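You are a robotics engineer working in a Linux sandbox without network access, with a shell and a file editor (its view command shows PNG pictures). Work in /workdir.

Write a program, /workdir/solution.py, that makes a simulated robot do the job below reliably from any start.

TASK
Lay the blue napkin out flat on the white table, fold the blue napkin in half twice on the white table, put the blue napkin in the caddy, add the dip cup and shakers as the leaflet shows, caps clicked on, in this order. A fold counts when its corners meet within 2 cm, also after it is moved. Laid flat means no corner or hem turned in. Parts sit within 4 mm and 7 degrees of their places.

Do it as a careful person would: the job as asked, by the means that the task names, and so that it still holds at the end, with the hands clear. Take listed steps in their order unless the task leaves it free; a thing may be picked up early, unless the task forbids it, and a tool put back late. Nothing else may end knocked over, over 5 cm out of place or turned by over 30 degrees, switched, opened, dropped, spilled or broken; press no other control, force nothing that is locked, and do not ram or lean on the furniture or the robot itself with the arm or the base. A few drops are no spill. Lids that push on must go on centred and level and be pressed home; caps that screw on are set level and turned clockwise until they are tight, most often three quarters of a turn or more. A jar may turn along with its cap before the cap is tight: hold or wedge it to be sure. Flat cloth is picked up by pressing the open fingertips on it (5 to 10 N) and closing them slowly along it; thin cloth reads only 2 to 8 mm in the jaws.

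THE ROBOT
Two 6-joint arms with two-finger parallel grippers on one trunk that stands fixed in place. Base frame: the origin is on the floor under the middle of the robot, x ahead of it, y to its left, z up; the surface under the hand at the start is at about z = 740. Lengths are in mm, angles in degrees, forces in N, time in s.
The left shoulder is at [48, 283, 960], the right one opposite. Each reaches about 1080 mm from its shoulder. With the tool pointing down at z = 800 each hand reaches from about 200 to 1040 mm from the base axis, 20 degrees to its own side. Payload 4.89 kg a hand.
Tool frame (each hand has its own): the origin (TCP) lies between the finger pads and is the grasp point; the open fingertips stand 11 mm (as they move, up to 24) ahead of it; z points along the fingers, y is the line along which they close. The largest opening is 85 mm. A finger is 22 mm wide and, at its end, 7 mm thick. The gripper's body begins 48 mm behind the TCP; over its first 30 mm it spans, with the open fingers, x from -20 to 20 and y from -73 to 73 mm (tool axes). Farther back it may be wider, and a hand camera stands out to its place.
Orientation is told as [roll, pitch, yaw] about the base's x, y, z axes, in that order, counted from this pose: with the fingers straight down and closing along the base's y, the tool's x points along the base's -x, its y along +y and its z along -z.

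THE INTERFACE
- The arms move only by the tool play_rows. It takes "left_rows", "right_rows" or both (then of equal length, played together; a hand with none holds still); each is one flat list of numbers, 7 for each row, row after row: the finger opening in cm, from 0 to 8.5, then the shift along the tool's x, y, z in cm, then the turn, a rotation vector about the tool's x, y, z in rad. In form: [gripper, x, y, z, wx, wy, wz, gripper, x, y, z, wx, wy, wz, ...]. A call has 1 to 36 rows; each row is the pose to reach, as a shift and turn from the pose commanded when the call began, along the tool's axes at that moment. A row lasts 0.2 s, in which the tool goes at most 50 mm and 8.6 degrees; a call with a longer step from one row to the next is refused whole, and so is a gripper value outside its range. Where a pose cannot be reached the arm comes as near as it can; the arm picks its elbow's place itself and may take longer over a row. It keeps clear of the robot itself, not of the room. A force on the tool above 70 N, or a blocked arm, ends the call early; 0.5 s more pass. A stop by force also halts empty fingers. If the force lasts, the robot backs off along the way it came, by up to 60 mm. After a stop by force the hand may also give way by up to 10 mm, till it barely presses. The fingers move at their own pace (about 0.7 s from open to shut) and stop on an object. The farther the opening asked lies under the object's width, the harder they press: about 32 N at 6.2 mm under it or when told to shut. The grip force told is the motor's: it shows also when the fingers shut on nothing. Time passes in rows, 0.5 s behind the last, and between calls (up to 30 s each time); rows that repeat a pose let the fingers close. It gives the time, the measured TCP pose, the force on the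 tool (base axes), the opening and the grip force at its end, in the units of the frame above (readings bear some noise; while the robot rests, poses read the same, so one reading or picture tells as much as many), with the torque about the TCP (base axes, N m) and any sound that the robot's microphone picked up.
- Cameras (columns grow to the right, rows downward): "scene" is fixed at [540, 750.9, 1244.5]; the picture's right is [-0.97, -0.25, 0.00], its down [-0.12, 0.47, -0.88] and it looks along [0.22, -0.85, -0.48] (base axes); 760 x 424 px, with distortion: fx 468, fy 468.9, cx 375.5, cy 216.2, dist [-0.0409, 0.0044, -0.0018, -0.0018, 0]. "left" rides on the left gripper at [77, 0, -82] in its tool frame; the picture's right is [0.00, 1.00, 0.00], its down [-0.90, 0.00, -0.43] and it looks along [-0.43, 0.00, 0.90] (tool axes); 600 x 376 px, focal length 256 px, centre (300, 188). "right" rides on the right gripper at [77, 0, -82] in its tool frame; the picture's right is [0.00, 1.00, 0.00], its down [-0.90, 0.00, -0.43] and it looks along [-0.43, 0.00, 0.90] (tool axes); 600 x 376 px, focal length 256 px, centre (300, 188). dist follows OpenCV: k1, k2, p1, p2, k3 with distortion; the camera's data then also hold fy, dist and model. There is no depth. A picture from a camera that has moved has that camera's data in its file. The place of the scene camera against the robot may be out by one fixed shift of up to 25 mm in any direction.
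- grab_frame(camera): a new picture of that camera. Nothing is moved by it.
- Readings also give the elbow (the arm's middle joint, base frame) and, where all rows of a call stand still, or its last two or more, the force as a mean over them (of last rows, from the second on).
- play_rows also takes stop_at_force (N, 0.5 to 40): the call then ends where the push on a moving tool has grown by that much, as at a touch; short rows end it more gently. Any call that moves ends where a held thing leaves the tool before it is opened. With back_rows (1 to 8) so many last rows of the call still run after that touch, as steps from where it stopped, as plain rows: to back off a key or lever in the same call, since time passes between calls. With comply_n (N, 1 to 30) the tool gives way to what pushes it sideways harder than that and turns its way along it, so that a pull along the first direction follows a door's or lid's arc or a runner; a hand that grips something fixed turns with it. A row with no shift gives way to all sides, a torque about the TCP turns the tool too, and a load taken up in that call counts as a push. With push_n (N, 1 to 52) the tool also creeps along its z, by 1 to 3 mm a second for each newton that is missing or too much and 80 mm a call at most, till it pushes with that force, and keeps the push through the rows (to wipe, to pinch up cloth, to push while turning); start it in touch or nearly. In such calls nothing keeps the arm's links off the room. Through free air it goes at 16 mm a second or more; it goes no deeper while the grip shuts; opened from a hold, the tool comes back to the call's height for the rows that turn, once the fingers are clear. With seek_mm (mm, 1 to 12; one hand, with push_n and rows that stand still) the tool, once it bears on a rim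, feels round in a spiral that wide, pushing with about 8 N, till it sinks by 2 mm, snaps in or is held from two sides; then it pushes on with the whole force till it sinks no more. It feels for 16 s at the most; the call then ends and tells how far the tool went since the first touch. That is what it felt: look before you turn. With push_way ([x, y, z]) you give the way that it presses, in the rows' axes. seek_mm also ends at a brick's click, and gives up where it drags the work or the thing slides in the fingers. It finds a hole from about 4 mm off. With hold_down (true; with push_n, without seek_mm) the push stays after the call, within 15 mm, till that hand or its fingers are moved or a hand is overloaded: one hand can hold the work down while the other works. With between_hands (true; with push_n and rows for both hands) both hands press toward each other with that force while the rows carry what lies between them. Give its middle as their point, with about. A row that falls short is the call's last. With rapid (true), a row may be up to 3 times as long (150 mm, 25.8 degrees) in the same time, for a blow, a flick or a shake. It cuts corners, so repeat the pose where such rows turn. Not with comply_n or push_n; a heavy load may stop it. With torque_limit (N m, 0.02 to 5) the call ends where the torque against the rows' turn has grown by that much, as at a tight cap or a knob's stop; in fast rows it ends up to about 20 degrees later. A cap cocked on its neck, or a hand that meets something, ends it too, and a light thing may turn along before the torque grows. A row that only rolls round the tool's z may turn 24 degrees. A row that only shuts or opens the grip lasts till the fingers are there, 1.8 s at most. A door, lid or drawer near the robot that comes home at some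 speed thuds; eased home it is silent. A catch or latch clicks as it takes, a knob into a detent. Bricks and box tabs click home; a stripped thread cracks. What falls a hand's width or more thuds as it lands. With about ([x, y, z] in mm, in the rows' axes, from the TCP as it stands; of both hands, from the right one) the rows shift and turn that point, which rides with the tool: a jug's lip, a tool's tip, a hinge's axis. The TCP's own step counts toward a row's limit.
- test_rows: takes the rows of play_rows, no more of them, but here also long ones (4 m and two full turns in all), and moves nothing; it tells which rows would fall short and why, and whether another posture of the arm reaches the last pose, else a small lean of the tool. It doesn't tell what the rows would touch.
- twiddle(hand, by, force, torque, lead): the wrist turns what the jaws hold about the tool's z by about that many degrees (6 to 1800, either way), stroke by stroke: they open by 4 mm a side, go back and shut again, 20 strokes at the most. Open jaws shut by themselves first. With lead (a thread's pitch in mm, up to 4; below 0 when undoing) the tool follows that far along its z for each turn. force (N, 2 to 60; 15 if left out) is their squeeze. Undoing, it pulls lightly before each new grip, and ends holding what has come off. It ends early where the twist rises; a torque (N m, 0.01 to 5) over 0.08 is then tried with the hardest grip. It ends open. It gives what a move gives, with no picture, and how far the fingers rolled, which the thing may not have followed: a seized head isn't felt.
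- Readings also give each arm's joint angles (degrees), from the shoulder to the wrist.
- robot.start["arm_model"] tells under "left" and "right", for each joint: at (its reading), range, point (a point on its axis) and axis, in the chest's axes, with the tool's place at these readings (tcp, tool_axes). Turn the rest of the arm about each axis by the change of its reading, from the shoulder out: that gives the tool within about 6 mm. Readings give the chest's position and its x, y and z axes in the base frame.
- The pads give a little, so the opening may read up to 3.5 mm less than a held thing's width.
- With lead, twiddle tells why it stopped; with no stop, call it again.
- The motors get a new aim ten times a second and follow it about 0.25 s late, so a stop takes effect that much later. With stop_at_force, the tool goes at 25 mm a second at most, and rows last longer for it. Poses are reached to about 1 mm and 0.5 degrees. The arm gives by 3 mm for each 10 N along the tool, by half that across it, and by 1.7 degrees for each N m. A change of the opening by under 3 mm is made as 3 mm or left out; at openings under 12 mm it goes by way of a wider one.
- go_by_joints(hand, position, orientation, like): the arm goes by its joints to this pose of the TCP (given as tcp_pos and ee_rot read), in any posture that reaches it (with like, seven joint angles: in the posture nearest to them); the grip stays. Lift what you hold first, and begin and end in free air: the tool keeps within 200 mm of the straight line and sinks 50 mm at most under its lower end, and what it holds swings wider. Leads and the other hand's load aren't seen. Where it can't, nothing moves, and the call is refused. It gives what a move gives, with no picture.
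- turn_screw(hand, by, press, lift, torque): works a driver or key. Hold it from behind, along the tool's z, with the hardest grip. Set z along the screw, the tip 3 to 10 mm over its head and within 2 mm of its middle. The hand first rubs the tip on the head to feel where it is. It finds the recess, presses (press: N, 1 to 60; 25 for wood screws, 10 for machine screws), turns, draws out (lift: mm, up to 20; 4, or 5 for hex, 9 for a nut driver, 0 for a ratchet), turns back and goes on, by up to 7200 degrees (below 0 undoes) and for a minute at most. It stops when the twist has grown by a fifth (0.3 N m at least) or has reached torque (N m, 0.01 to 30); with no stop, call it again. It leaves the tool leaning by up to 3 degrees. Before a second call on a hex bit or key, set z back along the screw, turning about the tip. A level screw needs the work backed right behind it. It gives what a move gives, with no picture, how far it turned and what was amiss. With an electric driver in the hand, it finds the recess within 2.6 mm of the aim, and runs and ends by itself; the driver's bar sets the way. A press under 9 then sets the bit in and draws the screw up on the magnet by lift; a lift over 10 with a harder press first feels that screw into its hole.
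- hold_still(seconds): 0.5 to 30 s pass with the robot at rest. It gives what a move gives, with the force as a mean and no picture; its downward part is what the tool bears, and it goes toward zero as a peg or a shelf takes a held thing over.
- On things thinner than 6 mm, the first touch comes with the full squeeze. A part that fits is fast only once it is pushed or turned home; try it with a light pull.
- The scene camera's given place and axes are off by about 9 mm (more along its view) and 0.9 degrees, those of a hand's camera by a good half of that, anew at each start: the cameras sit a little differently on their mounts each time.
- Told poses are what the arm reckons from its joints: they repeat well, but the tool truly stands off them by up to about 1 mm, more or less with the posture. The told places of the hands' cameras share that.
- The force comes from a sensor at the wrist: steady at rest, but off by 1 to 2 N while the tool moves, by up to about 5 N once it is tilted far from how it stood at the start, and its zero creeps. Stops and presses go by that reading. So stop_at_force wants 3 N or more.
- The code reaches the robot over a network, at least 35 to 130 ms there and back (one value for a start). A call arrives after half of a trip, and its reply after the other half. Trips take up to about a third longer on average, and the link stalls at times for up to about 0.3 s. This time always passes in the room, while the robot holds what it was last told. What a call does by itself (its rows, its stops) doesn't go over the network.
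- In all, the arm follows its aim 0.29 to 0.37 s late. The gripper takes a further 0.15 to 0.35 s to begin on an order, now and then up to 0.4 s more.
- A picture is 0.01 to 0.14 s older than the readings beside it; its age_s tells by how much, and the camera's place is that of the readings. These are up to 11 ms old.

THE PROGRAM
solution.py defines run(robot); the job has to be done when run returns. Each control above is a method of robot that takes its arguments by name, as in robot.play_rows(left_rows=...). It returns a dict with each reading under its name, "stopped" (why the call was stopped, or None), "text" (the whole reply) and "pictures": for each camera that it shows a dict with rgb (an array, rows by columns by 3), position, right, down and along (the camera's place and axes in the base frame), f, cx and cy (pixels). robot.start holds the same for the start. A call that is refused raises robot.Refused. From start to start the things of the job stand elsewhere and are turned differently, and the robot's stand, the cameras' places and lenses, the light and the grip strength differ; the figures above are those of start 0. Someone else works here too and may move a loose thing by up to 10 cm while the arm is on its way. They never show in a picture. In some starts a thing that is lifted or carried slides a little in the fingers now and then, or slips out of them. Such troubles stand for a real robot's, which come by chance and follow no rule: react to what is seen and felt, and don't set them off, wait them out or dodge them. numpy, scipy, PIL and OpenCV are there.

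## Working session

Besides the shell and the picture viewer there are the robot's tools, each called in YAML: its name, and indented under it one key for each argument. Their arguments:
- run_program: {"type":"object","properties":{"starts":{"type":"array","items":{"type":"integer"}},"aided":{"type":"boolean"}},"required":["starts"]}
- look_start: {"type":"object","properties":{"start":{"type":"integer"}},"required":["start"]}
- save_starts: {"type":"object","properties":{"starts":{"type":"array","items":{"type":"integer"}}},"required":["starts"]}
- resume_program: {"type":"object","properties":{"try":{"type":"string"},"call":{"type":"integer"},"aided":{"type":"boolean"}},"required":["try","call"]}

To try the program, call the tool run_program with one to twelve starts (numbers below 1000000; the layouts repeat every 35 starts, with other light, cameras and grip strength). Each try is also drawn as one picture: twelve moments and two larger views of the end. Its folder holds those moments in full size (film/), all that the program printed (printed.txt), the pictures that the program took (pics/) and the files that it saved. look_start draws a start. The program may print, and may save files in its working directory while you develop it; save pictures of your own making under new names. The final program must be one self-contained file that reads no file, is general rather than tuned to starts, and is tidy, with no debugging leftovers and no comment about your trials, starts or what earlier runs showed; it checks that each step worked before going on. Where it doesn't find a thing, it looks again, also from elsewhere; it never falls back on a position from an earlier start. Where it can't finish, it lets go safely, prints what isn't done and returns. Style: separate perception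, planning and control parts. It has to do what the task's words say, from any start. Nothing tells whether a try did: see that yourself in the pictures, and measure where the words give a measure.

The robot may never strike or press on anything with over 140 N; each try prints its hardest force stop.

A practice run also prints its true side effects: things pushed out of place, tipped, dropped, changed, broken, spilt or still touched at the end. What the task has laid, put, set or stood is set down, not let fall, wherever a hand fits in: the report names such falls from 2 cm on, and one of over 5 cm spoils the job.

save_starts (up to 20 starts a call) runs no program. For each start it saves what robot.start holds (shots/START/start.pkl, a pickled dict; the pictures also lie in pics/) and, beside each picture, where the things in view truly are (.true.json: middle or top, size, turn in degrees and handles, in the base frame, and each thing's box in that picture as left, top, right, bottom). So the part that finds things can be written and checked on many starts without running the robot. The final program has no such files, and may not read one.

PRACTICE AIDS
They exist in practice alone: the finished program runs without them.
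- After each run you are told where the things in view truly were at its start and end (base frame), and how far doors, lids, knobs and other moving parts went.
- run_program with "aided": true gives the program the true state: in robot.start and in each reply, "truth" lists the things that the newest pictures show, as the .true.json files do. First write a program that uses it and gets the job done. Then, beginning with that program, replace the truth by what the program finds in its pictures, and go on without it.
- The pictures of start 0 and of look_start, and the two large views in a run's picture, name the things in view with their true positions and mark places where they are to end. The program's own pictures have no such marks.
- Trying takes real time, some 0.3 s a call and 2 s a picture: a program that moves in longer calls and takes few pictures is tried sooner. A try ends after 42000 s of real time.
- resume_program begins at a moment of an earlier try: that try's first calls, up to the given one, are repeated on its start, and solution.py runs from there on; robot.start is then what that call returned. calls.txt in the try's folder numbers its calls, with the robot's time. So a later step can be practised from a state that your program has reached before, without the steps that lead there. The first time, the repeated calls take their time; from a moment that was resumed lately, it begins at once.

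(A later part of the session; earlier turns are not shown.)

```bash
cd /workdir; cat src/d_control.py
```

```text
# --------------------------------------------------------------------------------------
# Control
# --------------------------------------------------------------------------------------

class Arms:
    """Moves the hands through poses given in the base frame."""

    def __init__(self, robot):
        self.robot = robot
        self.readings = dict(robot.start)
        self.opening = {hand: OPEN for hand in HANDS}

    def pose(self, hand):
        position = vec(*self.readings[hand + "_tcp_pos"])
        rotation = Rotation.from_euler("xyz", self.readings[hand + "_ee_rot"], degrees=True)
        up = rotation.apply([0, 0, 1])
        tilt = unit(left_of(up[:2])) * np.degrees(np.arctan2(norm(up[:2]), up[2]))
        ahead = turn([*-tilt, 0]) @ rotation.apply([1, 0, 0])
        yaw = np.degrees(np.arctan2(ahead[1], ahead[0]))
        return Pose(position[:2], position[2], yaw, self.opening[hand], tilt)

    def width(self, hand):
        return self.readings[hand + "_grip_width"]

    @staticmethod
    def rows(start, poses):
        axes, numbers = start.axes(), []
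        for pose in poses:
            numbers += [np.clip(pose.opening, 0, OPEN) / 10,
                        *(pose.position() - start.position()) @ axes / 10,
                        *Rotation.from_matrix(axes.T @ pose.axes()).as_rotvec()]
        return [float(number) for number in numbers]

    def can_reach(self, poses):
        rows = {hand + "_rows": self.rows(self.pose(hand), [pose]) for hand, pose in poses.items()}
        try:
            return "every row is in reach" in self.robot.test_rows(**rows)["text"]
        except self.robot.Refused:
            return False

    def play(self, tracks, **options):
        """Play one pose per row and hand. Returns the last reply."""
        starts = {hand: self.pose(hand) for hand in tracks}
        for first in range(0, len(next(iter(tracks.values()))), 36):
            chunks = {hand: track[first:first + 36] for hand, track in tracks.items()}
            rows = {hand + "_rows": self.rows(starts[hand], chunks[hand]) for hand in tracks}
            try:
                reply = self.robot.play_rows(**rows, **options)
            except self.robot.Refused as refusal:
                raise Setback(f"a move was refused ({refusal})")
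            self.readings.update(reply)
            starts = {hand: chunk[-1] for hand, chunk in chunks.items()}
            self.opening.update({hand: pose.opening for hand, pose in starts.items()})
            if reply["stopped"]:
                break
        return reply

    def move(self, ways, step=45.0, **options):
        """Go through waypoints, the hands in step. Returns whether a touch ended the move."""
        tracks = {hand: [] for hand in ways}
        before = np.array([self.pose(hand).numbers() for hand in ways])
        for poses in zip(*ways.values()):
            after = np.array([made_reachable(h, p).numbers() for h, p in zip(ways, poses)])
            change = after - before
            turning = abs(change[:, 3]) + norm(change[:, 5:])
            count = int(max((norm(change[:, :3]) / step).max(), (turning / 8).max())) + 1
            for numbers in np.linspace(before, after, count + 1)[1:]:
                for track, row in zip(tracks.values(), numbers):
                    track.append(Pose.from_numbers(row))
            before = after
        stopped = self.play(tracks, **options)["stopped"]
        if stopped and "as much as was asked" in stopped:
            return True
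        if stopped:
            raise Setback(stopped)
        if any(norm(self.pose(h).position() - t[-1].position()) > 25 for h, t in tracks.items()):
            raise Setback("a hand fell short of its way")
        return False

    def go(self, hand, *way, **options):
        return self.move({hand: way}, **options)

    def go_exactly(self, hand, pose):
        for _ in range(3):
            if norm(self.pose(hand).position() - pose.position()) > 0.5:
                self.go(hand, pose)

    def travel(self, goals):
        """Go to the goals above everything that stands on the table."""
        ways = {}
        for hand, goal in goals.items():
            here = self.pose(hand)
            ways[hand] = [pose.but(z=max(pose.z, TRAVEL_Z)) for pose in (here, goal)] + [goal]
        self.move(ways)

    def rest(self, *hands):
        goals = {h: REST[h] for h in hands or HANDS
                 if norm(self.pose(h).position() - REST[h].position()) > 20}
        if goals:
            self.travel(goals)

    def set_opening(self, hands, opening):
        self.play({hand: [self.pose(hand).but(opening=opening)] * 3 for hand in hands})

    def push(self, hand, force, **options):
        """Press along the fingers on the spot. Returns the reply's text."""
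        return self.play({hand: [self.pose(hand)] * 6}, push_n=force, **options)["text"]


class Scene:
    """What is known of the table and the things on it, and the looks that keep it current."""

    def __init__(self, arms):
        self.arms = arms
        self.mounts = {hand: np.zeros(6) for hand in HANDS}
        self.caddy = self.table = self.napkin = None
        self.parts = []
        self.seated = []

    def look(self, hand, pose=None):
        if pose:
            self.arms.travel({hand: pose})
        picture = self.arms.robot.grab_frame(camera=hand)["pictures"][hand]
        return View(hand, picture, self.mounts[hand])

    def search_caddy(self):
        self.arms.rest("left")
        for y in (-340, -220, -460, -80):
            view = self.look("right", viewing_pose(vec(690, y), 420, 5))
            caddy = find_caddy(view)
            fit = caddy and fit_caddy([view], caddy, self.mounts, ["right"])
            if fit:
                return fit[0], view
        raise GiveUp("the caddy was not found")

    def calibrate(self):
        """Find the caddy and the table's front, and each camera's true place on its hand."""
        for _ in range(3):
            caddy, first = self.search_caddy()
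            middle = caddy.middle
            near = [first] + [self.look("right", viewing_pose(middle, *how))
                              for how in ((330, 8, 70), (290, 35, 0), (330, 8, -70), (360, 0, -125))]
            self.arms.rest("right")
            far = [self.look("left", Pose(middle + (dx, dy), z, yaw)) for dx, dy, z, yaw in
                   ((-220, 170, 980, -35), (-90, 220, 1000, -115), (-90, 190, 900, -70))]
            fit = fit_caddy(near + far, caddy, self.mounts, HANDS)
            if fit:
                self.caddy, self.mounts = fit
                near_side = self.caddy.middle[0] - CADDY_HALF[0]
                front = find_table_edge(near, (near_side - 200, middle[1] - 250),
                                        (near_side - 22, middle[1] + 250), 0)
                if front:
                    self.table = Table(front, None, self.caddy.middle[1] + CADDY_HALF[1] + 250)
                    return
        raise GiveUp("the caddy and the table's edge could not be measured")

    def see_caddy(self):
        """Measure the caddy's place anew from close by. Returns the view."""
        for _ in range(3):
            view = self.look("right", viewing_pose(self.caddy.to_base((50, 0)), 270, 12))
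            fit = fit_caddy([view], self.caddy, self.mounts)
            if fit and norm(fit[0].middle - self.caddy.middle) < 25:
                self.caddy = fit[0]
                return view
            self.caddy = self.search_caddy()[0]
        raise Setback("the caddy could not be measured")

    def napkin_area(self, y):
        return Area((self.table.front - 8, y - 420), (self.table.front + 540, y + 420))

    def see_napkin(self, z=TABLE_Z + 2):
        """Look at the napkin where it was last known, then along the whole table."""
        table = self.table
        places = [self.napkin.middle[1]] if self.napkin else []
        places += [table.work_y, table.work_y + 300, self.caddy.middle[1]]
        while places:
            y = places.pop(0)
            hand = nearer_hand(vec(0, y))
            self.arms.rest(OTHER[hand])
            views = [self.look(hand, viewing_pose(vec(table.front + depth, y), 340, slant))
                     for depth, slant in ((110, 5), (290, 15))]
            self.napkin = find_napkin(views, self.napkin_area(y), z)
            if self.napkin and abs(self.napkin.middle[1] - y) > 130 and len(places) < 6:
                places = [self.napkin.middle[1]] + [y] * (len(places) + 1)
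            elif self.napkin:
                self.arms.rest(hand)
                return self.napkin
        raise GiveUp("the napkin was not found on the table")

    def scan(self, hand, ys, nudge):
        self.arms.rest(OTHER[hand])
        depths = (130, 240, 350)
        return [self.look(hand, Pose(vec(self.table.front + depth, y) + nudge, 915))
                for k, y in enumerate(ys) for depth in (depths[::-1] if k % 2 else depths)]

    def see_parts(self, everywhere=True):
        """Find the parts that aren't seated yet. Returns whether all of them were found."""
        table = self.table
        wanted = list(KINDS)
        for part in self.seated:
            wanted.remove(part.kind)
        sweeps = [("left", (150, 430), (0, 0)), ("left", (290, -10), (-45, 0))]
        if everywhere:
            sweeps += [("right", (-170, -480), (-45, 0)), ("left", (520, 220), (40, 0))]
        views = []
        for hand, asides, nudge in sweeps:
            views += self.scan(hand, table.work_y + vec(*asides), vec(*nudge))
            if table.left_end is None:
                table.left_end = find_table_edge(views, table.spot(20, 400), table.spot(450, 800), 1)
            ys = [view.position[1] for view in views]
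            top = min(max(ys) + 250, table.left_end or np.inf)
            area = Area((table.front, min(ys) - 220), (table.front + 520, top))
            found = find_parts(views, area, wanted)
            if len(found) == len(wanted) and table.left_end:
                break
        if table.left_end is None:
            raise GiveUp("the table's left end was not found")
        self.parts = self.seated + found
        if not self.seated:
            self.napkin = find_napkin(views, area) or self.napkin
        return len(found) == len(wanted)


class PartHandling:
    """Picks up, carries, sets down and seats the cup, the shakers and the caps."""

    def __init__(self, arms, scene):
        self.arms, self.scene = arms, scene

    def holding_pose(self, part, xy, foot, yaw, opening=ON_PART):
        return Pose(xy, foot + GRIP_HEIGHT[part.kind], yaw, opening)

    def pick(self, hand, part, yaw):
        arms = self.arms
        arms.rest(OTHER[hand])
        for back in (0, 25):
            above = Pose(part.xy - back * heading(yaw), max(part.top + 62, 860), yaw)
            xy = pinpoint(self.scene.look(hand, above), part, 14)
            if xy is not None:
                break
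        else:
            raise Setback(f"the {part.kind} is no longer where it was seen")
        part.xy = xy
        grip = self.holding_pose(part, xy, part.foot, yaw, AROUND_PART)
        arms.go(hand, grip.but(z=max(part.top, TABLE_Z + 70) + FINGERTIP + 10))
        if arms.go(hand, grip, stop_at_force=8):
            raise Setback(f"the fingers met something beside the {part.kind}")
        arms.go_exactly(hand, grip)
        arms.set_opening([hand], ON_PART)
        self.check_hold(hand, part)

    def check_hold(self, hand, part):
        if not 36 < self.arms.width(hand) < 42.5:
            raise Setback(f"the {part.kind} is not in the fingers")

    def carry(self, hand, part, goal, yaw, foot):
        points, heights = plan_carry(self.scene, part, hand, goal, yaw)
        heights = np.append(heights[:-3], np.maximum(heights[-3:], foot))
        way = [self.holding_pose(part, xy, z, yaw) for xy, z in zip(points, heights)]
        above = self.holding_pose(part, goal, foot, yaw)
        self.arms.go(hand, *way, above, step=30)
        self.check_hold(hand, part)
        return above

    def let_go(self, hand):
        self.arms.set_opening([hand], AROUND_PART - 4)
        here = self.arms.pose(hand)
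        self.arms.go(hand, here.but(z=max(here.z + 30, TRAVEL_Z)))

    def shift(self, hand, part, plan_spot):
        """Stand the part elsewhere on the table."""
        yaw = plan_grip_yaw(self.scene, part)
        if yaw is None:
            raise Setback(f"there is no room to grip the {part.kind}")
        goal = plan_spot(self.scene, part, yaw)
        self.pick(hand, part, yaw)
        self.set_down(hand, part, goal, yaw)

    def set_down(self, hand, part, goal, yaw):
        above = self.carry(hand, part, goal, yaw, TABLE_Z + 13)
        self.arms.go(hand, above.raised(-15), stop_at_force=4)
        self.let_go(hand)
        part.xy, part.foot = goal, TABLE_Z

    def fetch(self, part):
        """Get the part into the right hand, by way of the table's middle where needed."""
        roomy = finger_room(self.scene, part, part.xy, SEATING_YAW) > 8
        if not (roomy and can_pick("right", part.xy)):
            self.shift("left" if can_pick("left", part.xy) else "right", part, plan_relay)
        self.pick("right", part, SEATING_YAW)

    def insert(self, part, xy, rim, seat):
        """Lower the held part past the rim on to its seat, feeling for the way in if it catches."""
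        arms = self.arms
        above = self.carry("right", part, xy, SEATING_YAW, rim + 9)
        arms.go_exactly("right", above)

        def gap():
            return arms.pose("right").z - GRIP_HEIGHT[part.kind] - seat

        touched = arms.go("right", above.raised(seat - rim - 14), stop_at_force=4)
        heard = arms.readings["text"]
        if touched and gap() > 3.5:
            heard += arms.push("right", 10, seek_mm=5)
        if not -4 < gap() < 0.6 * (rim - seat):
            arms.go("right", arms.pose("right").but(z=above.z))
            part.xy = xy
            self.set_down("right", part, plan_relay(self.scene, part, SEATING_YAW), SEATING_YAW)
            raise Setback(f"the {part.kind} did not go in")
        self.let_go("right")
        return heard

    def see_at(self, kind, xy, foot):
        """The exact place of such a part, if it sits at this spot and height."""
        for back in (0, 30):
            above = Pose(xy - back * heading(SEATING_YAW), foot + HEIGHT[kind] + 70, SEATING_YAW)
            seen = pinpoint(self.scene.look("right", above), Part(kind, xy, foot), 8)
            if seen is not None and norm(seen - xy) < 4:
                return seen
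        return None

    def press_cap(self, xy):
        """Press the cap home with the shut fingertips. Returns whether it was heard to snap."""
        above = Pose(xy, CAP_FOOT + HEIGHT[CAP] + FINGERTIP + 14, SEATING_YAW, 0)
        self.arms.go("right", *[above.raised(20)] * 4, above)
        self.arms.go("right", above.raised(-20), stop_at_force=5)
        heard = self.arms.readings["text"] + self.arms.push("right", 52)
        self.arms.go("right", self.arms.pose("right").raised(40))
        return "heard" in heard

    def recover(self):
        """After a setback: set down what a hand still holds, and lift the hands clear."""
        for hand in HANDS:
            here = self.arms.pose(hand)
            if here.opening <= ON_PART < self.arms.width(hand) - 2:
                self.arms.go(hand, here.but(z=TABLE_Z + FINGERTIP), stop_at_force=4)
            if here.z < TRAVEL_Z - 5:
                self.let_go(hand)


class ClothHandling:
    """Pinches, spreads, folds and carries the napkin."""

    def __init__(self, arms, scene):
        self.arms, self.scene = arms, scene
        self.pinched_in_vain = []

    def holds(self, hand):
        return self.arms.opening[hand] == 0 and self.arms.width(hand) > 0.4

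    def pinch(self, pinches, force=7):
        arms = self.arms
        arms.travel({hand: pinch.pose.raised(60) for hand, pinch in pinches.items()})
        arms.move({hand: [pinch.pose.raised(10), pinch.pose] for hand, pinch in pinches.items()})
        sliding = any(norm(vec(*pinch.slide)) for pinch in pinches.values())
        stages = [(0, 0)] * 4 + [(s, 0) for s in (0.25, 0.5, 0.75, 1, 1, 1) if sliding]
        stages += [(1, shut) for shut in np.minimum(np.arange(1, 9) / 6, 1)]
        tracks = {}
        for hand, pinch in pinches.items():
            here = arms.pose(hand)
            # Rows that stand quite still would each wait for the fingers, so they waver a little.
            tracks[hand] = [here.but(xy=here.xy + slid * vec(*pinch.slide) + shut * vec(*pinch.shift)
                                     + 0.02 * (row % 2), opening=pinch.pose.opening * (1 - shut))
                            for row, (slid, shut) in enumerate(stages)]
        arms.play(tracks, push_n=force)
        missed = [hand for hand in pinches if not self.holds(hand)]
        if missed:
            self.pinched_in_vain += [pinches[hand].pose.xy for hand in missed]
            raise Setback(f"the {missed[0]} hand pinched no cloth")
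        arms.move({hand: [arms.pose(hand).raised(12)] for hand in pinches})

    def let_go(self, hands):
        self.arms.set_opening(hands, PINCH_WIDTH)
        self.arms.move({hand: [self.arms.pose(hand).raised(90)] for hand in hands})

    def follow(self, hand, way, yaw=0.0, **options):
        """Carry the cloth through (xy, z) points."""
        self.arms.go(hand, *[Pose(xy, z, yaw, 0) for xy, z in way], **options)

    def sweep(self, way, span, yaws, **options):
        """Carry the cloth through (middle, z) points with the hands `span` apart."""
        self.arms.move({hand: [Pose(xy + SIDE[hand] * span / 2, z, yaws[hand], 0) for xy, z in way]
                        for hand in HANDS}, **options)

    def lift_and_square(self, height, turn_with_cloth=True):
        """Lift with both hands and bring them side by side. Returns their distance and yaws."""
        here = {hand: self.arms.pose(hand) for hand in HANDS}
        middle, span = (here["left"].xy + here["right"].xy) / 2, here["left"].xy - here["right"].xy
        askew = np.degrees(np.arctan2(-span[0], span[1]))
        yaws = {hand: here[hand].yaw - askew if turn_with_cloth else 0.0 for hand in HANDS}
        goal = self.scene.table.spot(60)
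        ways = {hand: [here[hand].raised(120)] for hand in HANDS}
        for share, hand in itertools.product((0.25, 0.5, 0.75, 1), HANDS):
            xy = (middle + share * (goal - middle)
                  + SIDE[hand] * norm(span) / 2 * heading(90 + askew * (1 - share)))
            z = here[hand].z + 120 + np.sqrt(share) * (height - here[hand].z - 120)
            ways[hand].append(Pose(xy, z, here[hand].yaw + share * (yaws[hand] - here[hand].yaw), 0))
        self.arms.move(ways)
        return norm(span), yaws

    def draw_on_to_table(self, span, yaws, depth):
        """Let the cloth hang in front of the table, then draw it flat over the table's edge."""
        table = self.scene.table
        way = [(-64, 1070), (-64, 900), (-4, 810), (96, 790), (depth - 15, 775), (depth, 769)]
        self.sweep([(table.spot(x), z) for x, z in way], vec(0, span), yaws, step=38)
        self.let_go(HANDS)

    def lay_by_hem(self, pinches):
        self.pinch(pinches)
        span, yaws = self.lift_and_square(1105)
        self.draw_on_to_table(span - 2, yaws, NAPKIN_MARGIN + NAPKIN_SIDE - HEM_DEPTH)

    def pinch_nearest_tip(self, hand):
        napkin = self.scene.napkin
        merit = -napkin.outline @ vec(1, 0.7 if hand == "left" else -0.7)
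        pinch = plan_tip_pinch(self.scene, hand, merit, self.pinched_in_vain[-2:])
        if pinch is None:
            return False
        self.pinch({hand: pinch})
        return True

    def heap_in_middle(self, hand):
        """Lift the held cloth off whatever it lies on and lower it in the middle of the table."""
        table, here = self.scene.table, self.arms.pose(hand)
        middle = table.spot(170, -60)
        self.follow(hand, [(here.xy, max(here.z, 950)), ((here.xy + middle) / 2, 1180),
                           (middle, 1180), (middle, 950), (middle + (0, 60), 790)])
        self.let_go([hand])
        self.scene.napkin = None

    def bring_to_middle(self):
        hand = nearer_hand(self.scene.napkin.middle - (0, self.scene.table.work_y - 100))
        for hand in (hand, OTHER[hand]):
            if self.pinch_nearest_tip(hand):
                return self.heap_in_middle(hand)
        raise GiveUp("the napkin lies out of the hands' reach")

    def shake_out(self):
        """Let the napkin hang from one tip, drag it out, take a side corner too, and lay it."""
        arms, scene, table = self.arms, self.scene, self.scene.table
        if not self.pinch_nearest_tip("left"):
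            return self.bring_to_middle()
        self.follow("left", [(scene.napkin.middle, 950), (table.spot(216, 100), 1205),
                             (table.spot(156, -200), 1205), (table.spot(156), 990),
                             (table.spot(156, 160), 820), (table.spot(156, 240), 785)])
        views = [scene.look("right", viewing_pose(table.spot(depth, -70), 330, slant))
                 for depth, slant in ((110, 5), (250, 12))]
        scene.napkin = find_napkin(views, scene.napkin_area(table.work_y))
        pinch = scene.napkin and plan_tip_pinch(
            scene, "right", side_corner_merit(scene.napkin, arms.pose("left").xy))
        if not pinch or not self.holds("left"):
            raise Setback("no second corner could be taken")
        self.pinch({"right": pinch})
        _, yaws = self.lift_and_square(1090, turn_with_cloth=False)
        self.sweep([(table.spot(60), 1090)], vec(0, 450), yaws, stop_at_force=3)
        span = norm(arms.pose("left").xy - arms.pose("right").xy) - 4
        self.draw_on_to_table(span, yaws, NAPKIN_SIDE - 15)

    def fold_first(self):
        """Lift the napkin by its middle line and lay it over sideways. Returns the crease's side."""
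        table = self.scene.table
        pinches, side = plan_first_fold(self.scene)
        self.pinch(pinches)
        here = {hand: self.arms.pose(hand) for hand in HANDS}
        self.arms.move({hand: [here[hand].but(z=945)] for hand in HANDS}, step=30)
        span = here["left"].xy - here["right"].xy
        depth = NAPKIN_MARGIN + NAPKIN_SIDE / 2
        way = [(-140, 945), (-105, 900), (-20, 810), (30, 785), (60, 772)]
        self.sweep([(table.spot(depth, side * y), z) for y, z in way],
                   vec(np.sign(span[0]) * norm(span), 0), dict.fromkeys(HANDS, 0.0), step=30)
        self.let_go(HANDS)
        return side

    def fold_second(self, crease_side):
        table = self.scene.table
        self.pinch(plan_second_fold(self.scene.napkin, crease_side))
        here = {hand: self.arms.pose(hand) for hand in HANDS}
        self.arms.move({hand: [here[hand].but(z=945)] for hand in HANDS}, step=35)
        way = [(-34, 945), (-44, 850), (-4, 810), (76, 795), (196, 780), (236, 772)]
        self.sweep([(table.spot(x, -20), z) for x, z in way],
                   vec(0, norm(here["left"].xy - here["right"].xy) + 2),
                   {hand: -90.0 * SIDE[hand] for hand in HANDS}, step=35)
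        self.let_go(HANDS)

    def lay_in_tray(self, floor):
        """Take the folded napkin by its last crease and draw it over the caddy's near wall."""
        caddy = self.scene.caddy
        self.pinch({"right": plan_scoop(self.scene.napkin, floor)}, force=8)
        here = self.arms.pose("right")
        lift = [(here.xy - (back, 0), here.z + up) for back, up in ((0, 40), (60, 120), (140, 180))]
        lay = [(caddy.to_base((x, 0)), z) for x, z in
               ((-189, 950), (-199, 860), (-149, 815), (-69, 800), (1, 785), (42, 775))]
        self.follow("right", lift + lay, 90 + caddy.angle, step=30)
        self.let_go(["right"])

    def recover(self):
        """After a setback: put down the cloth that is still held, and lift the hands clear."""
        arms = self.arms
        aloft = [hand for hand in HANDS if self.holds(hand) and arms.pose(hand).z > PINCH_Z + 25]
        for hand in HANDS:
            if hand not in aloft[:1] and arms.pose(hand).opening < OPEN:
                self.let_go([hand])
                arms.rest(hand)
        if aloft:
            self.heap_in_middle(aloft[0])
        arms.rest()
```

```bash
cd /workdir; cat src/e_job.py; cat dev/build.sh dev/wrap.py dev/v1.py
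```

```text
# --------------------------------------------------------------------------------------
# The job
# --------------------------------------------------------------------------------------

class Job:
    def __init__(self, robot):
        self.arms = Arms(robot)
        self.scene = Scene(self.arms)
        self.cloth = ClothHandling(self.arms, self.scene)
        self.parts = PartHandling(self.arms, self.scene)
        self.to_do = ["the napkin folded in the caddy"] + [f"the {kind} seated" for kind in WELLS]
        self.to_do += [f"the cap on the {kind}" for kind in (SALT, PEPPER)]

    def persist(self, step, handling, tries):
        """Repeat a step until it reports success, putting things down after each setback."""
        for _ in range(tries):
            try:
                if step():
                    return
            except Setback as setback:
                print(f"trying again: {setback}")
                self.make_safe(handling)
        raise GiveUp(f"{tries} tries were not enough for {self.to_do[0]}")

    @staticmethod
    def make_safe(handling):
        for _ in range(3):
            try:
                return handling.recover()
            except Setback as setback:
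                print(f"while letting go: {setback}")

    def clear_work_area(self):
        """Stand aside the parts that the napkin would sweep. True once a look finds none."""
        scene = self.scene
        all_found = scene.see_parts(everywhere=False)
        moved = False
        while True:
            in_the_way = [part for part in scene.parts if scene.table.is_in_the_way(part)]
            free = [part for part in in_the_way if plan_grip_yaw(scene, part) is not None]
            if not free:
                break
            part = max(free, key=lambda p: p.xy[1])
            if not can_pick("left", part.xy):
                self.parts.shift("right", part, plan_relay)
            self.parts.shift("left", part, plan_parking)
            moved = True
        covering = scene.napkin and scene.napkin.middle[1] > scene.table.work_y + 100
        if covering and (in_the_way or not all_found) and not moved:
            self.persist(self.uncover_parts, self.cloth, 4)
            return False
        return not moved

    def uncover_parts(self):
        self.scene.see_napkin()
        self.cloth.bring_to_middle()
        return True

    def lay_flat(self):
        """One round of spreading. True if the napkin lies flat and ready for folding."""
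        scene = self.scene
        napkin = scene.see_napkin()
        if napkin.is_flat() and napkin.ahead[0] > 0.95:
            pinches, _ = plan_first_fold(scene)
            if all(can_pinch(scene, hand, pinch.pose) for hand, pinch in pinches.items()):
                return True
        for pinches in plan_hem_pinches(scene)[:6]:
            if self.arms.can_reach({hand: pinch.pose for hand, pinch in pinches.items()}):
                self.cloth.lay_by_hem(pinches)
                return False
        self.cloth.shake_out()
        return False

    def fold_and_stow(self):
        scene, cloth, half = self.scene, self.cloth, NAPKIN_SIDE / 2
        self.persist(self.lay_flat, cloth, 12)
        crease_side = cloth.fold_first()
        if not scene.see_napkin().fills_rectangle(NAPKIN_SIDE, half, 14):
            raise Setback("the first fold's corners do not meet")
        cloth.fold_second(crease_side)
        if not scene.see_napkin(TABLE_Z + 6).fills_rectangle(half, half, 16):
            raise Setback("the second fold's corners do not meet")
        self.arms.rest("left")
        scene.see_caddy()
        cloth.lay_in_tray(TABLE_Z)
        scene.napkin = None
        napkin = find_napkin([scene.look("right", viewing_pose(scene.caddy.to_base(TRAY_MIDDLE), 330, 5))],
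                             scene.napkin_area(scene.caddy.middle[1]), TRAY_FLOOR + 6)
        if not napkin or abs(scene.caddy.to_local(napkin.outline) - TRAY_MIDDLE).max() > TRAY_HALF + 2:
            raise Setback("the napkin is not inside the tray")
        if not napkin.fills_rectangle(half, half, 18):
            raise Setback("the folds have come apart")
        return True

    def loose_part(self, kind):
        """A part of this kind that stands on the table with room to grip it."""
        scene = self.scene
        for look_again in (False, True):
            if look_again:
                scene.see_parts()
            loose = [part for part in scene.parts if part.kind == kind and part not in scene.seated]
            if loose:
                part = min(loose, key=lambda p: (plan_grip_yaw(scene, p) is None, p.xy[1]))
                return part
        raise Setback(f"the {kind} was not found")

    def place(self, kind, goal, rim, seat):
        scene = self.scene
        part = self.loose_part(kind)
        try:
            self.parts.fetch(part)
            heard = self.parts.insert(part, goal, rim, seat)
            part.xy, part.foot = self.parts.see_at(kind, goal, seat), seat
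            if part.xy is None:
                raise Setback(f"the {kind} is not seen in its place")
        except Setback:
            scene.parts.remove(part)
            scene.parts = [p for p in scene.parts if p.kind != kind or p in scene.seated]
            raise
        scene.seated.append(part)
        return heard

    def seat(self, kind):
        self.scene.see_caddy()
        self.place(kind, self.scene.caddy.to_base(WELLS[kind]), CADDY_TOP, WELL_FLOOR)
        return True

    def cap(self, kind):
        self.scene.see_caddy()
        well = self.scene.caddy.to_base(WELLS[kind])
        neck = self.parts.see_at(kind, well, WELL_FLOOR)
        if neck is not None:
            if "snap" in self.place(CAP, neck, WELL_FLOOR + HEIGHT[kind], CAP_FOOT):
                return True
        cap = self.parts.see_at(CAP, well, CAP_FOOT)
        if cap is None:
            raise Setback(f"neither the {kind}'s neck nor a cap on it is seen")
        return self.parts.press_cap(cap)

    def finish(self, step, handling, tries):
        self.persist(step, handling, tries)
        print("done:", self.to_do.pop(0))

    def carry_out(self):
        self.arms.rest()
        self.scene.calibrate()
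        self.persist(self.clear_work_area, self.parts, 8)
        self.finish(self.fold_and_stow, self.cloth, 5)
        self.scene.see_parts()
        for kind in WELLS:
            self.finish(lambda: self.seat(kind), self.parts, 5)
        for kind in (SALT, PEPPER):
            self.finish(lambda: self.cap(kind), self.parts, 5)
        self.arms.rest()


def run(robot):
    job = Job(robot)
    try:
        job.carry_out()
    except (GiveUp, Setback) as reason:
        job.make_safe(job.parts)
        job.make_safe(job.cloth)
        print(f"stopped: {reason}. Not done: {', '.join(job.to_do) or 'withdrawing the hands'}")
#!/bin/bash
# usage: build.sh [final | extra dev files]
cd /workdir
if [ "$1" == final ]; then cat src/[a-e]_*.py > solution.py; else cat src/[a-e]_*.py dev/wrap.py "$@" > solution.py; fi
python3 -c "import ast;ast.parse(open('solution.py').read())"; wc -l solution.py


# ---- dev logging
import time as _t, traceback as _tb, builtins as _b, os as _os
_T0=_t.time(); _S={'clock':0,'n':0,'truth':{}, 'pic':0}
_f=open('log.txt','a')
np.set_printoptions(precision=1,suppress=True,linewidth=250)
def log(*a):
    _b.print('[%d c%d %ds]'%(_S['clock'],_S['n'],_t.time()-_T0),*a,file=_f); _f.flush()
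def print(*a):
    _b.print(*a); log('>>',*a)
def _nt():
    t=_S['truth'].get('blue napkin')
    if not t: return ''
    K=np.array(t[0]['own_corners']); D=norm(K[:,None]-K[None])
    return 'TRUE open %.2f top %d K %s near %s max %.0f'%(t[0]['lies_open'],t[0]['top_z'],K.astype(int).tolist(),np.sort(D,1)[:,1].round().astype(int).tolist(),D.max())
class _R:
    def __init__(s,r): s.r=r; s.start=r.start; s.Refused=r.Refused
    def __getattr__(s,k):
        f=getattr(s.r,k)
        def g(**kw):
            rep=f(**kw); _S['n']+=1; _S['clock']=rep.get('clock',_S['clock']) or _S['clock']
            T={}
            for t in rep.get('truth') or []:
                if 'centre' in t: T.setdefault(t['name'],[]).append(t)
            _S['truth'].update(T)
            if k=='grab_frame': _S['pic']+=1
            for l in rep['text'].split('\n'):
                if not l.startswith(('left_','right_','chest','clock','left joints','right joints','truth','every row')) and k!='grab_frame' and 'as much as was asked' not in l and l.strip(): log('   note:',k,l[:200])
            return rep
        return g
def _trace(cls,name,after=None):
    f=getattr(cls,name)
    def g(self,*a,**k):
        r=f(self,*a,**k)
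        log(name,*(after(self,r,*a,**k) if after else ()))
        return r
    setattr(cls,name,g)
def _err(kind,xy):
    T=_S['truth'].get(kind)
    if not T or xy is None: return ''
    t=min(T,key=lambda t:norm(np.array(t['centre'][:2])-xy)); return 'err%s z%d tilt%s'%(xy-t['centre'][:2],t['centre'][2],t['tilt'])
_fn=find_napkin
def find_napkin(views,area,*a):
    n=_fn(views,area,*a)
    if n is not None:
        log('napkin',n.middle,'size',n.size,'ang %.0f'%np.degrees(np.arcsin(n.ahead[1])),'sides',n.sides(),'cover %.3f'%(n.cover/333**2),_nt())
        P,W=map(np.array,zip(*(v.from_above(area,*(a or (742,))) for v in views)))
        im=np.take_along_axis(P,W.argmax(0)[None,:,:,None],0)[0].clip(0,255).astype(np.uint8)[:,:,::-1].copy()
        for p in (n.outline[::6]-area.low).astype(int): im[p[0],p[1]]=(0,255,255)
        c=int(np.clip(n.middle[1]-area.low[1]-260,0,im.shape[1]-520))
        cv2.imwrite('nap_%03d.jpg'%_S['n'],im[:440,c:c+520][::-1,::-1])
    return n
_pp=pinpoint
def pinpoint(view,part,within):
    r=_pp(view,part,within); log('pinpoint',part.kind,r,_err(part.kind,r)); return r
_trace(Scene,'calibrate',lambda s,r:(s.caddy,s.table,s.mounts))
_trace(Scene,'see_caddy',lambda s,r:(s.caddy.middle,round(s.caddy.angle,2)))
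_trace(Scene,'see_parts',lambda s,r,**k:(r,s.table.left_end,[(p.kind[:3],*p.xy.astype(int).tolist()) for p in s.parts]))
_trace(ClothHandling,'pinch',lambda s,r,p,**k:[(h,s.arms.pose(h).xy,round(q.pose.yaw),s.arms.width(h)) for h,q in p.items()])
for _n in('lay_by_hem','shake_out','fold_first','fold_second','lay_in_tray','heap_in_middle','recover'): _trace(ClothHandling,_n)
_trace(PartHandling,'set_down',lambda s,r,h,p,g,y:(h,p.kind,g,y,_err(p.kind,g)))
_trace(PartHandling,'insert',lambda s,r,p,xy,*a:(p.kind,_err(p.kind,xy)))
_trace(PartHandling,'press_cap',lambda s,r,xy:(r,_err(CAP,xy)))
_run=run
def run(robot):
    _S['key']=int(round(robot.start['left_tcp_pos'][0]*10))
    if 'variant' in globals(): variant(_S['key'])
    try: (globals().get('custom') or _run)(_R(robot))
    except Exception:
        log(_tb.format_exc()); _b.print('EXC')
    log('END',_nt())
def variant(key):
    global HEM_INSET
    HEM_INSET=(34.,45.,58.)[key%3]; log('variant',HEM_INSET)
```

```bash
cd /workdir; cat dev/e7.py; sed -n 1,200p dev/lib.py; ls runs | tail -30
```

```text
def stretch_lay(b,ty,tag,yl=0,yr=0,xe=835):
    yc=ty+75
    pl,pr=b.pos('left'),b.pos('right'); d=min(np.linalg.norm(pl-pr),400)
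    b.go2([(pl+A(0,0,120),),((520,yc+d/2,1090),ori(0,0,yl))],[(pr+A(0,0,120),),((520,yc-d/2,1090),ori(0,0,yr))])
    b.show('left'); b.show('right')
    b.go2([((520,yc+220,1090),)],[((520,yc-220,1090),)],stop_at_force=3)
    b.show('left','stretched'); b.show('right','stretched')
    look(b,'scene',tag+'_hang')
    d=np.linalg.norm(b.pos('left')-b.pos('right'))-4; log('span',d)
    way=[(440,1070),(440,900),(500,810),(600,790),(xe,775)]
    b.go2([((x,yc+d/2,z),) for x,z in way],[((x,yc-d/2,z),) for x,z in way],step=35)
    look(b,'scene',tag+'_laid')
def letgo(b,ty):
    pl,pr=b.pos('left'),b.pos('right')
    b.go2([(None,None,30),(None,None,30),(pl+A(0,0,80),),(*cam_pose((690,ty+50,1100),18),85)],[(None,None,30),(None,None,30),(pr+A(0,0,80),),((600,ty-350,950),ori(),85)])
@safe
def run(robot):
    b=Bot(robot); b.truth=robot.start['truth']
    b.go2([cam_pose((640,250,1180),12)],[((560,-400,1000),ori())]); look(b,'left','a0')
    ty=park_aided(b); m=np.array(nap(b)['centre'])
    b.go('left',(*cam_pose((720,m[1],1050),8),85)); C=outline(look(b,'left','a1'),ty,750)
    p=C[np.argmin(C[:,0]+0.7*C[:,1])]; d=inward(C,p)
    pinch(b,{'left':(p+d*12,ori(0,0,yaw_for(d)))},z0=785)
    q=(660,ty-150,1205); R=lean('left',q,30)
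    b.go('left',((*m[:2],950),),((720,ty+150,1205),R),(q,R),((660,ty+50,990),),((660,ty+210,820),ori()),((660,ty+290,785),))
    P=b.pos('left')[:2]
    b.go('right',(*cam_pose((640,ty-20,1080),16),85))
    C=outline(look(b,'right','c_kite'),ty)
    a=C[np.argmax(np.linalg.norm(C-P,axis=1))]
    u=unit(P-a); n=A(-u[1],u[0]); r=np.linalg.norm(C-P,axis=1)
    e=C[np.argmax(np.abs((C-a)@n)-1000*(r<240))]; de=inward(C,e)
    log('A',a,'E',e)
    pinch(b,{'right':(e+de*12,ori(0,0,yaw_for(de,0)))})
    stretch_lay(b,ty,'d'); letgo(b,ty)
    C=outline(look(b,'left','e_tri'),ty)
    key=int(round(robot.start['left_tcp_pos'][0]))
    round3(b,ty,VAR[key])
def variant(v,c,u,n,h):
    """c corner, u along held hem (inward), n into the cloth"""
    pref=-90 if h=='left' else 90
    dg=unit(u+n)
    if v==1: return c+6*n+14*u,yaw_for(n,pref),24
    if v==2: return c+12*n+14*u,yaw_for(n,pref),36
    if v==3: return c+12*dg,yaw_for(dg,0),30
    if v==4: return c+6*u+12*n,yaw_for(u,0),24
    if v==5: return c+20*u+12*n,yaw_for(u,0),20
    if v==6: return c+15*dg,yaw_for(u-n,0),30
    if v==7: return c+20*n+14*u,yaw_for(n,pref),20
    if v==8: return c+20*dg,yaw_for(dg,0),46
def round3(b,ty,V):
    K=np.array(nap(b)['own_corners']); i=np.argsort(K[:,0])[:2]; log('near',i)
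    l,r=sorted(K[i,:2],key=lambda p:-p[1]); u=unit(l-r); n=A(u[1],-u[0]); ang=np.degrees(np.arctan2(n[1],n[0]))
    vl=variant(V[0],l,-u,n,'left'); vr=variant(V[1],r,u,n,'right'); log('variants',V,vl,vr)
    pinch(b,{'left':(vl[0],ori(0,0,vl[1])),'right':(vr[0],ori(0,0,vr[1]))},w={'left':vl[2],'right':vr[2]})
    look(b,'left','f_pinch_l'); look(b,'right','f_pinch_r')
    pl,pr=b.pos('left'),b.pos('right'); d=np.linalg.norm(pl-pr)-3; yc=ty+40
    way=[(520,1110),(440,1070),(440,900),(500,810),(600,790),(840,775),(855,769)]
    Rl,Rr=ori(0,0,vl[1]-ang),ori(0,0,vr[1]-ang)
    b.go2([(pl+A(30,0,150),)]+[((x,yc+d/2,z),Rl) for x,z in way],[(pr+A(30,0,150),)]+[((x,yc-d/2,z),Rr) for x,z in way],step=40)
    look(b,'left','g_laid_l'); look(b,'right','g_laid_r')
    pl,pr=b.pos('left'),b.pos('right')
    b.go2([(None,None,30),(None,None,30),(None,None,30)],[(None,None,30),(None,None,30),(None,None,30)])
    look(b,'left','h_open_l'); look(b,'right','h_open_r')
    b.go2([(pl+A(0,0,70),),(pl+A(-20,0,100),ori(),85)],[(pr+A(0,0,70),),(pr+A(-20,0,100),ori(),85)])
    look(b,'left','i_up_l'); look(b,'right','i_up_r')
    b.go2([(*cam_pose((690,ty+50,1100),18),85)],[((600,ty-350,950),ori(),85)])
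    look(b,'left','j_flat')
VAR={706: (1, 2), 530: (3, 4), 600: (5, 6), 655: (7, 8), 622: (2, 1), 594: (4, 3), 576: (8, 5), 662: (6, 7)}
import numpy as np, cv2, time, pickle, json
from scipy.spatial.transform import Rotation as Rot
_log=None
def log(*a):
    global _log
    _log=_log or open('log.txt','a')
    print(*a,file=_log); _log.flush()
R0=np.diag([-1.,1.,-1.])
def ori(roll=0,pitch=0,yaw=0):
    return Rot.from_euler('xyz',[roll,pitch,yaw],degrees=True).as_matrix()@R0
def rpy(R): return Rot.from_matrix(R@R0.T).as_euler('xyz',degrees=True)
A=lambda *a: np.array(a,float)
class Bot:
    def __init__(s,robot):
        s.r=robot; s.last=robot.start; s.n=0
        s.grip={h:min(85.,robot.start[h+'_grip_width']) if robot.start[h+'_finger_force']<5 else 0. for h in('left','right')}
    def pos(s,h): return np.array(s.last[h+'_tcp_pos'],float)
    def rot(s,h): return ori(*s.last[h+'_ee_rot'])
    def force(s,h): return np.array(s.last[h+'_wrist_force'],float)
    def width(s,h): return s.last[h+'_grip_width']
    def upd(s,rep):
        s.last={**s.last,**rep}
        for k in rep['text'].split('\n'):
            if not k.startswith(('left_','right_','chest','clock','left joints','right joints','truth')): log('   note:',k[:260])
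        return rep
    def play(s,paths,**kw):
        """paths: hand -> list of (pos,R,grip) absolute; chunked"""
        n=max(len(p) for p in paths.values())
        paths={h:p+[p[-1]]*(n-len(p)) for h,p in paths.items()}
        ref={h:(s.pos(h),s.rot(h)) for h in paths}
        for i in range(0,n,36):
            a={}
            for h,p in paths.items():
                p0,Rr=ref[h]; rows=[]
                for q,R,g in p[i:i+36]:
                    rows+=[float(np.clip(g,0,85))/10,*(Rr.T@(q-p0)/10),*Rot.from_matrix(Rr.T@R).as_rotvec()]
                    s.grip[h]=g
                ref[h]=(q,R)
                a[h+'_rows']=[float(x) for x in rows]
            rep=s.upd(s.r.play_rows(**a,**kw))
            if rep['stopped']:
                break
        return rep
    def line(s,h,way,step=45.,ang=8.,n=None):
        p,R,g=s.pos(h),s.rot(h),s.grip[h]; out=[]
        for j,w in enumerate(way):
            q=p if w[0] is None else np.array(w[0],float); Q=R if len(w)<2 or w[1] is None else w[1]; G=g if len(w)<3 or w[2] is None else w[2]
            rv=Rot.from_matrix(R.T@Q).as_rotvec()
            k=int(max((n[j] if isinstance(n,list) else n) or 1,np.ceil(np.linalg.norm(q-p)/step),np.ceil(np.degrees(np.linalg.norm(rv))/ang)))
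            for i in range(1,k+1):
                t=i/k; out.append((p+(q-p)*t,R@Rot.from_rotvec(rv*t).as_matrix(),g+(G-g)*t))
            p,R,g=q,Q,G
        return out
    def go(s,h,*way,step=45.,n=None,**kw):
        return s.play({h:s.line(h,way,step,n=n)},**kw)
    def go2(s,l,r,step=45.,n=None,**kw):
        if len(l)==len(r):
            n=[max(a,c,n or 1) for a,c in zip(s.counts('left',l,step),s.counts('right',r,step))]
        return s.play({'left':s.line('left',l,step,n=n),'right':s.line('right',r,step,n=n)},**kw)
    def counts(s,h,way,step):
        return np.diff([0]+[len(s.line(h,way[:i+1],step)) for i in range(len(way))])
    def shot(s,cam,name=None):
        rep=s.r.grab_frame(camera=cam); pic=rep['pictures'][cam]
        s.n+=1; name=name or f's{s.n:03d}_{cam}'
        cv2.imwrite(name+'.png',pic['rgb'][:,:,::-1]); pickle.dump({**pic,'truth':rep.get('truth')},open(name+'.pkl','wb'))
        if rep.get('truth') is not None: s.truth=rep['truth']
        return pic
    def show(s,h,tag=''):
        L=s.last; log(tag,h,'t',L['clock'],'p',L[h+'_tcp_pos'],'r',L[h+'_ee_rot'],'F',L[h+'_wrist_force'],'w',L[h+'_grip_width'],'gf',L[h+'_finger_force'])
def nap(b):
    for t in b.truth:
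        if t['name']=='blue napkin': return t
def look(b,cam,name=None):
    pic=b.shot(cam,name); t=nap(b) if getattr(b,'truth',None) else None
    log(name,'clock',b.last['clock'],'real %.0f'%(time.time()-T0),t and {k:t[k] for k in('own_corners','lies_open','top_z')}); return pic
T0=time.time()

def pinch(b,T,w=30,F=7,z0=790,seq=None,above=60):
    """T: hand -> (xy,R)"""
    b.play({h:b.line(h,[((*xy,z0+above),R,w),((*xy,z0),R,w)]) for h,(xy,R) in T.items()})
    for h,(xy,R) in T.items():
        b.go(h,((*xy,750),R),stop_at_force=4); b.show(h,'touch')
    seq=seq or [w,w,w*.75,w*.5,0,0]
    rows=[]
    for g in seq: rows+=[g/10,0,0,0,0,0,0]
    b.upd(b.r.play_rows(**{h+'_rows':rows for h in T},push_n=F))
    for h in T: b.grip[h]=0; b.show(h,'pinched')
def cam_pose(xyz,pitch=25.5,yaw=0):
    R=ori(0,pitch,yaw); return np.array(xyz,float)-R@A(77,0,-82),R
def proj(pic,P):
    P=np.asarray(P,float)-pic['position']; x=P@pic['right'];y=P@pic['down'];z=P@pic['along']
    x=x/z;y=y/z
    if 'dist' in pic:
        k1,k2,p1,p2,k3=pic['dist'];r=x*x+y*y;d=1+k1*r+k2*r*r
        x,y=x*d+2*p1*x*y+p2*(r+2*x*x),y*d+p1*(r+2*y*y)+2*p2*x*y
    return np.stack([pic['cx']+pic['f']*x,pic['cy']+pic.get('fy',pic['f'])*y],-1)
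def stretch(h,p,R):
    """distance shoulder -> wrist1 in the arm's plane (max 815)"""
    sg=1 if h=='left' else -1
    z=R[:,2]; W=np.array(p,float)-242*z-A(60,420*sg,960)
    d=np.hypot(W[0],W[1]); th=np.arctan2(W[1],W[0])+sg*np.arcsin(127/d)
    rad=A(np.cos(th),np.sin(th),0); n=A(-np.sin(th),np.cos(th),0)
    a=np.cross(z,n); a/=np.linalg.norm(a)
    C=W-100*a
    return np.hypot(C@rad,C[2])
def lean(h,p,deg,yaw=0):
    """tool tilted so that it points away from its shoulder"""
    sg=1 if h=='left' else -1
    th=np.arctan2(p[1]-420*sg,p[0]-60); n=A(-np.sin(th),np.cos(th),0)
    return Rot.from_rotvec(-n*np.radians(deg)).as_matrix()@ori(0,0,yaw)
def thing(b,name,key='centre'):
    return [t for t in b.truth if t['name']==name and key in t]
unit=lambda v: np.array(v,float)/np.linalg.norm(v)
def park_aided(b):
    ty=thing(b,'white table','top')[0]['top'][1]
    P=[dict(t) for t in b.truth if t['name'] in('salt shaker','shaker cap','pepper shaker','dip cup')]
    m=np.array(nap(b)['centre'][:2])
    for t in sorted(P,key=lambda t:t['centre'][1]):
        c=np.array(t['centre'][:2])
        if c[1]>ty+320: continue
        O=[np.array(o['centre'][:2]) for o in P if o is not t]
        best=None
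        for x in range(550,900,10):
            for y in np.arange(ty+370,ty+585,10):
                q=A(x,y); s=min([np.linalg.norm(q-o) for o in O]+[np.linalg.norm(q-m)-90,105])-0.01*np.linalg.norm(q-c)
                if best is None or s>best[0]: best=(s,q)
        q=best[1]
        def yaw_at(c):
            return max(range(-90,91,10),key=lambda a:min([np.linalg.norm(c+s*45*A(-np.sin(np.radians(a)),np.cos(np.radians(a)))-o) for o in O for s in(-1,1)]+[60])-abs(a)*.01)
        R=ori(0,0,yaw_at(c)); z=max(766,t['foot_top_z'][1]-22); R2=ori(0,0,yaw_at(q))
        b.go('left',((*c,900),R,62),((*c,z),R,62),(None,None,36),(None,None,36),(None,None,36))
        b.go('left',((*c,z+85),),((*q,z+85),R2),((*q,z+10),),((*q,z),),(None,None,None),(None,None,60),(None,None,60),((*q,880),))
        t['centre']=[*q,0]
    return ty
GX=(960,440); 
def topview(pic,ty,z=742):
    X,Y=np.meshgrid(np.arange(1060,440,-1.),np.arange(ty+450,ty-260,-1.),indexing='ij')
    q=proj(pic,np.stack([X,Y,X*0+z],-1)).astype(np.float32)
    return cv2.remap(pic['rgb'],q[...,0],q[...,1],cv2.INTER_CUBIC)
def outline(pic,ty,z=742):
    im=cv2.GaussianBlur(topview(pic,ty,z).astype(np.float32),(0,0),1)
    k=(im[...,2]-im[...,0])/(im.sum(2)+30)
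    m=(k>0.13).astype(np.uint8)
    m=cv2.morphologyEx(m,cv2.MORPH_CLOSE,cv2.getStructuringElement(cv2.MORPH_ELLIPSE,(11,11)))
    m=cv2.morphologyEx(m,cv2.MORPH_OPEN,np.ones((3,3)))
    c=max(cv2.findContours(m,cv2.RETR_EXTERNAL,cv2.CHAIN_APPROX_NONE)[0],key=cv2.contourArea)[:,0]
    return np.stack([1060.-c[:,1],ty+450.-c[:,0]],1)
def inward(C,p,r=30):
    n=C[np.linalg.norm(C-p,axis=1)<r]; return unit(n.mean(0)-p)
def yaw_for(d,pref=0):
    """yaw that closes along d, nearest to pref"""
    a=np.degrees(np.arctan2(d[1],d[0]))-90
    return (a-pref+90)%180-90+pref
def pinch(b,T,w=30,F=7,z0=778,seq=None,above=70):
    """T: hand -> (xy,R)"""
    b.play({h:b.line(h,[((*xy,z0+above),R,w),((*xy,z0),R,w)]) for h,(xy,R) in T.items()})
    seq=seq or [w,w*.6,0,0]
    rows=[]
    for g in seq: rows+=[g/10,0,0,0,0,0,0]
    for h,(xy,R) in T.items():
        b.go(h,((*xy,755),R),stop_at_force=5); b.show(h,'touch')
    b.upd(b.r.play_rows(**{h+'_rows':rows for h in T},push_n=F))
    for h in T: b.grip[h]=0; b.show(h,'pinched')

def pinch(b,T,w=30,F=6,z0=774,above=70,nclose=5):
    W=w if isinstance(w,dict) else {h:w for h in T}
    b.play({h:b.line(h,[((*xy,z0+above),R,W[h]),((*xy,z0+10),R),((*xy,z0),R)]) for h,(xy,R) in T.items()})
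    f0={h:b.force(h)[2] for h in T}
    b.play({h:b.line(h,[((*xy,758),R)]) for h,(xy,R) in T.items()},stop_at_force=4)
    P={}
    for h,(xy,R) in T.items():
        w=W[h]
        b.show(h,'touch'); f=b.force(h)[2]-f0[h]; z=b.pos(h)[2]
        if f<1: z=min(z,765)
        z-=(F-f)*0.3
        P[h]=b.line(h,[((*xy,z),R,w),((*xy,z),R,w)])+[(A(*xy,z+1.5*i/nclose),R,w*(1-i/nclose)) for i in range(1,nclose+1)]+[(A(*xy,z+1.5),R,0)]*2
    b.play(P)
    for h in T: b.show(h,'pinched')
def safe(f):
    def run(robot):
        try: f(robot)
        except Exception:
            import traceback; log(traceback.format_exc()); print('EXC')
    return run

def tr(b,tag):
    t=[t for t in (b.last.get('truth') or []) if t['name']=='blue napkin']
    log(tag,'t',b.last['clock'],'real %.0f'%(time.time()-T0),t and {k:t[0][k] for k in('own_corners','lies_open','top_z')})
def pinch(b,T,w=36,F=7,z0=772,above=60,nclose=3,nwait=4):
    b.play({h:b.line(h,[((*xy,z0+above),R,w),((*xy,z0+10),R),((*xy,z0),R)]) for h,(xy,R) in T.items()})
    rows=[]
    for g in [w]*nwait+[w*(1-i/nclose) for i in range(1,nclose+1)]: rows+=[g/10,0,0,0,0,0,0]
    t0=b.last['clock']
    b.upd(b.r.play_rows(**{h+'_rows':rows for h in T},push_n=F))
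    for h in T: b.grip[h]=0; b.show(h,'pinched in %.1f'%(b.last['clock']-t0))
def pinch(b,T,w=36,F=7,z0=772,above=60,nclose=3,nwait=4):
    b.play({h:b.line(h,[((*xy,z0+above),R,w),((*xy,z0+10),R),((*xy,z0),R)]) for h,(xy,R) in T.items()})
    rows=[]
    for i,g in enumerate([w]*nwait+[w*(1-i/nclose) for i in range(1,nclose+1)]+[0,0]): rows+=[g/10,0.002*(i%2),0,0,0,0,0]
    t0=b.last['clock']
014_start18
015_start18
016_start18
017_start18
018_start18
019_start18
020_start18
021_start18
022_start18
023_start1
023_start13
023_start14
023_start19
023_start2
023_start24
023_start3
023_start4
023_start5
023_start7
023_start8
023_start9
024_start18
025_start100
025_start101
025_start103
025_start104
025_start105
025_start109
025_start113
025_start114
```

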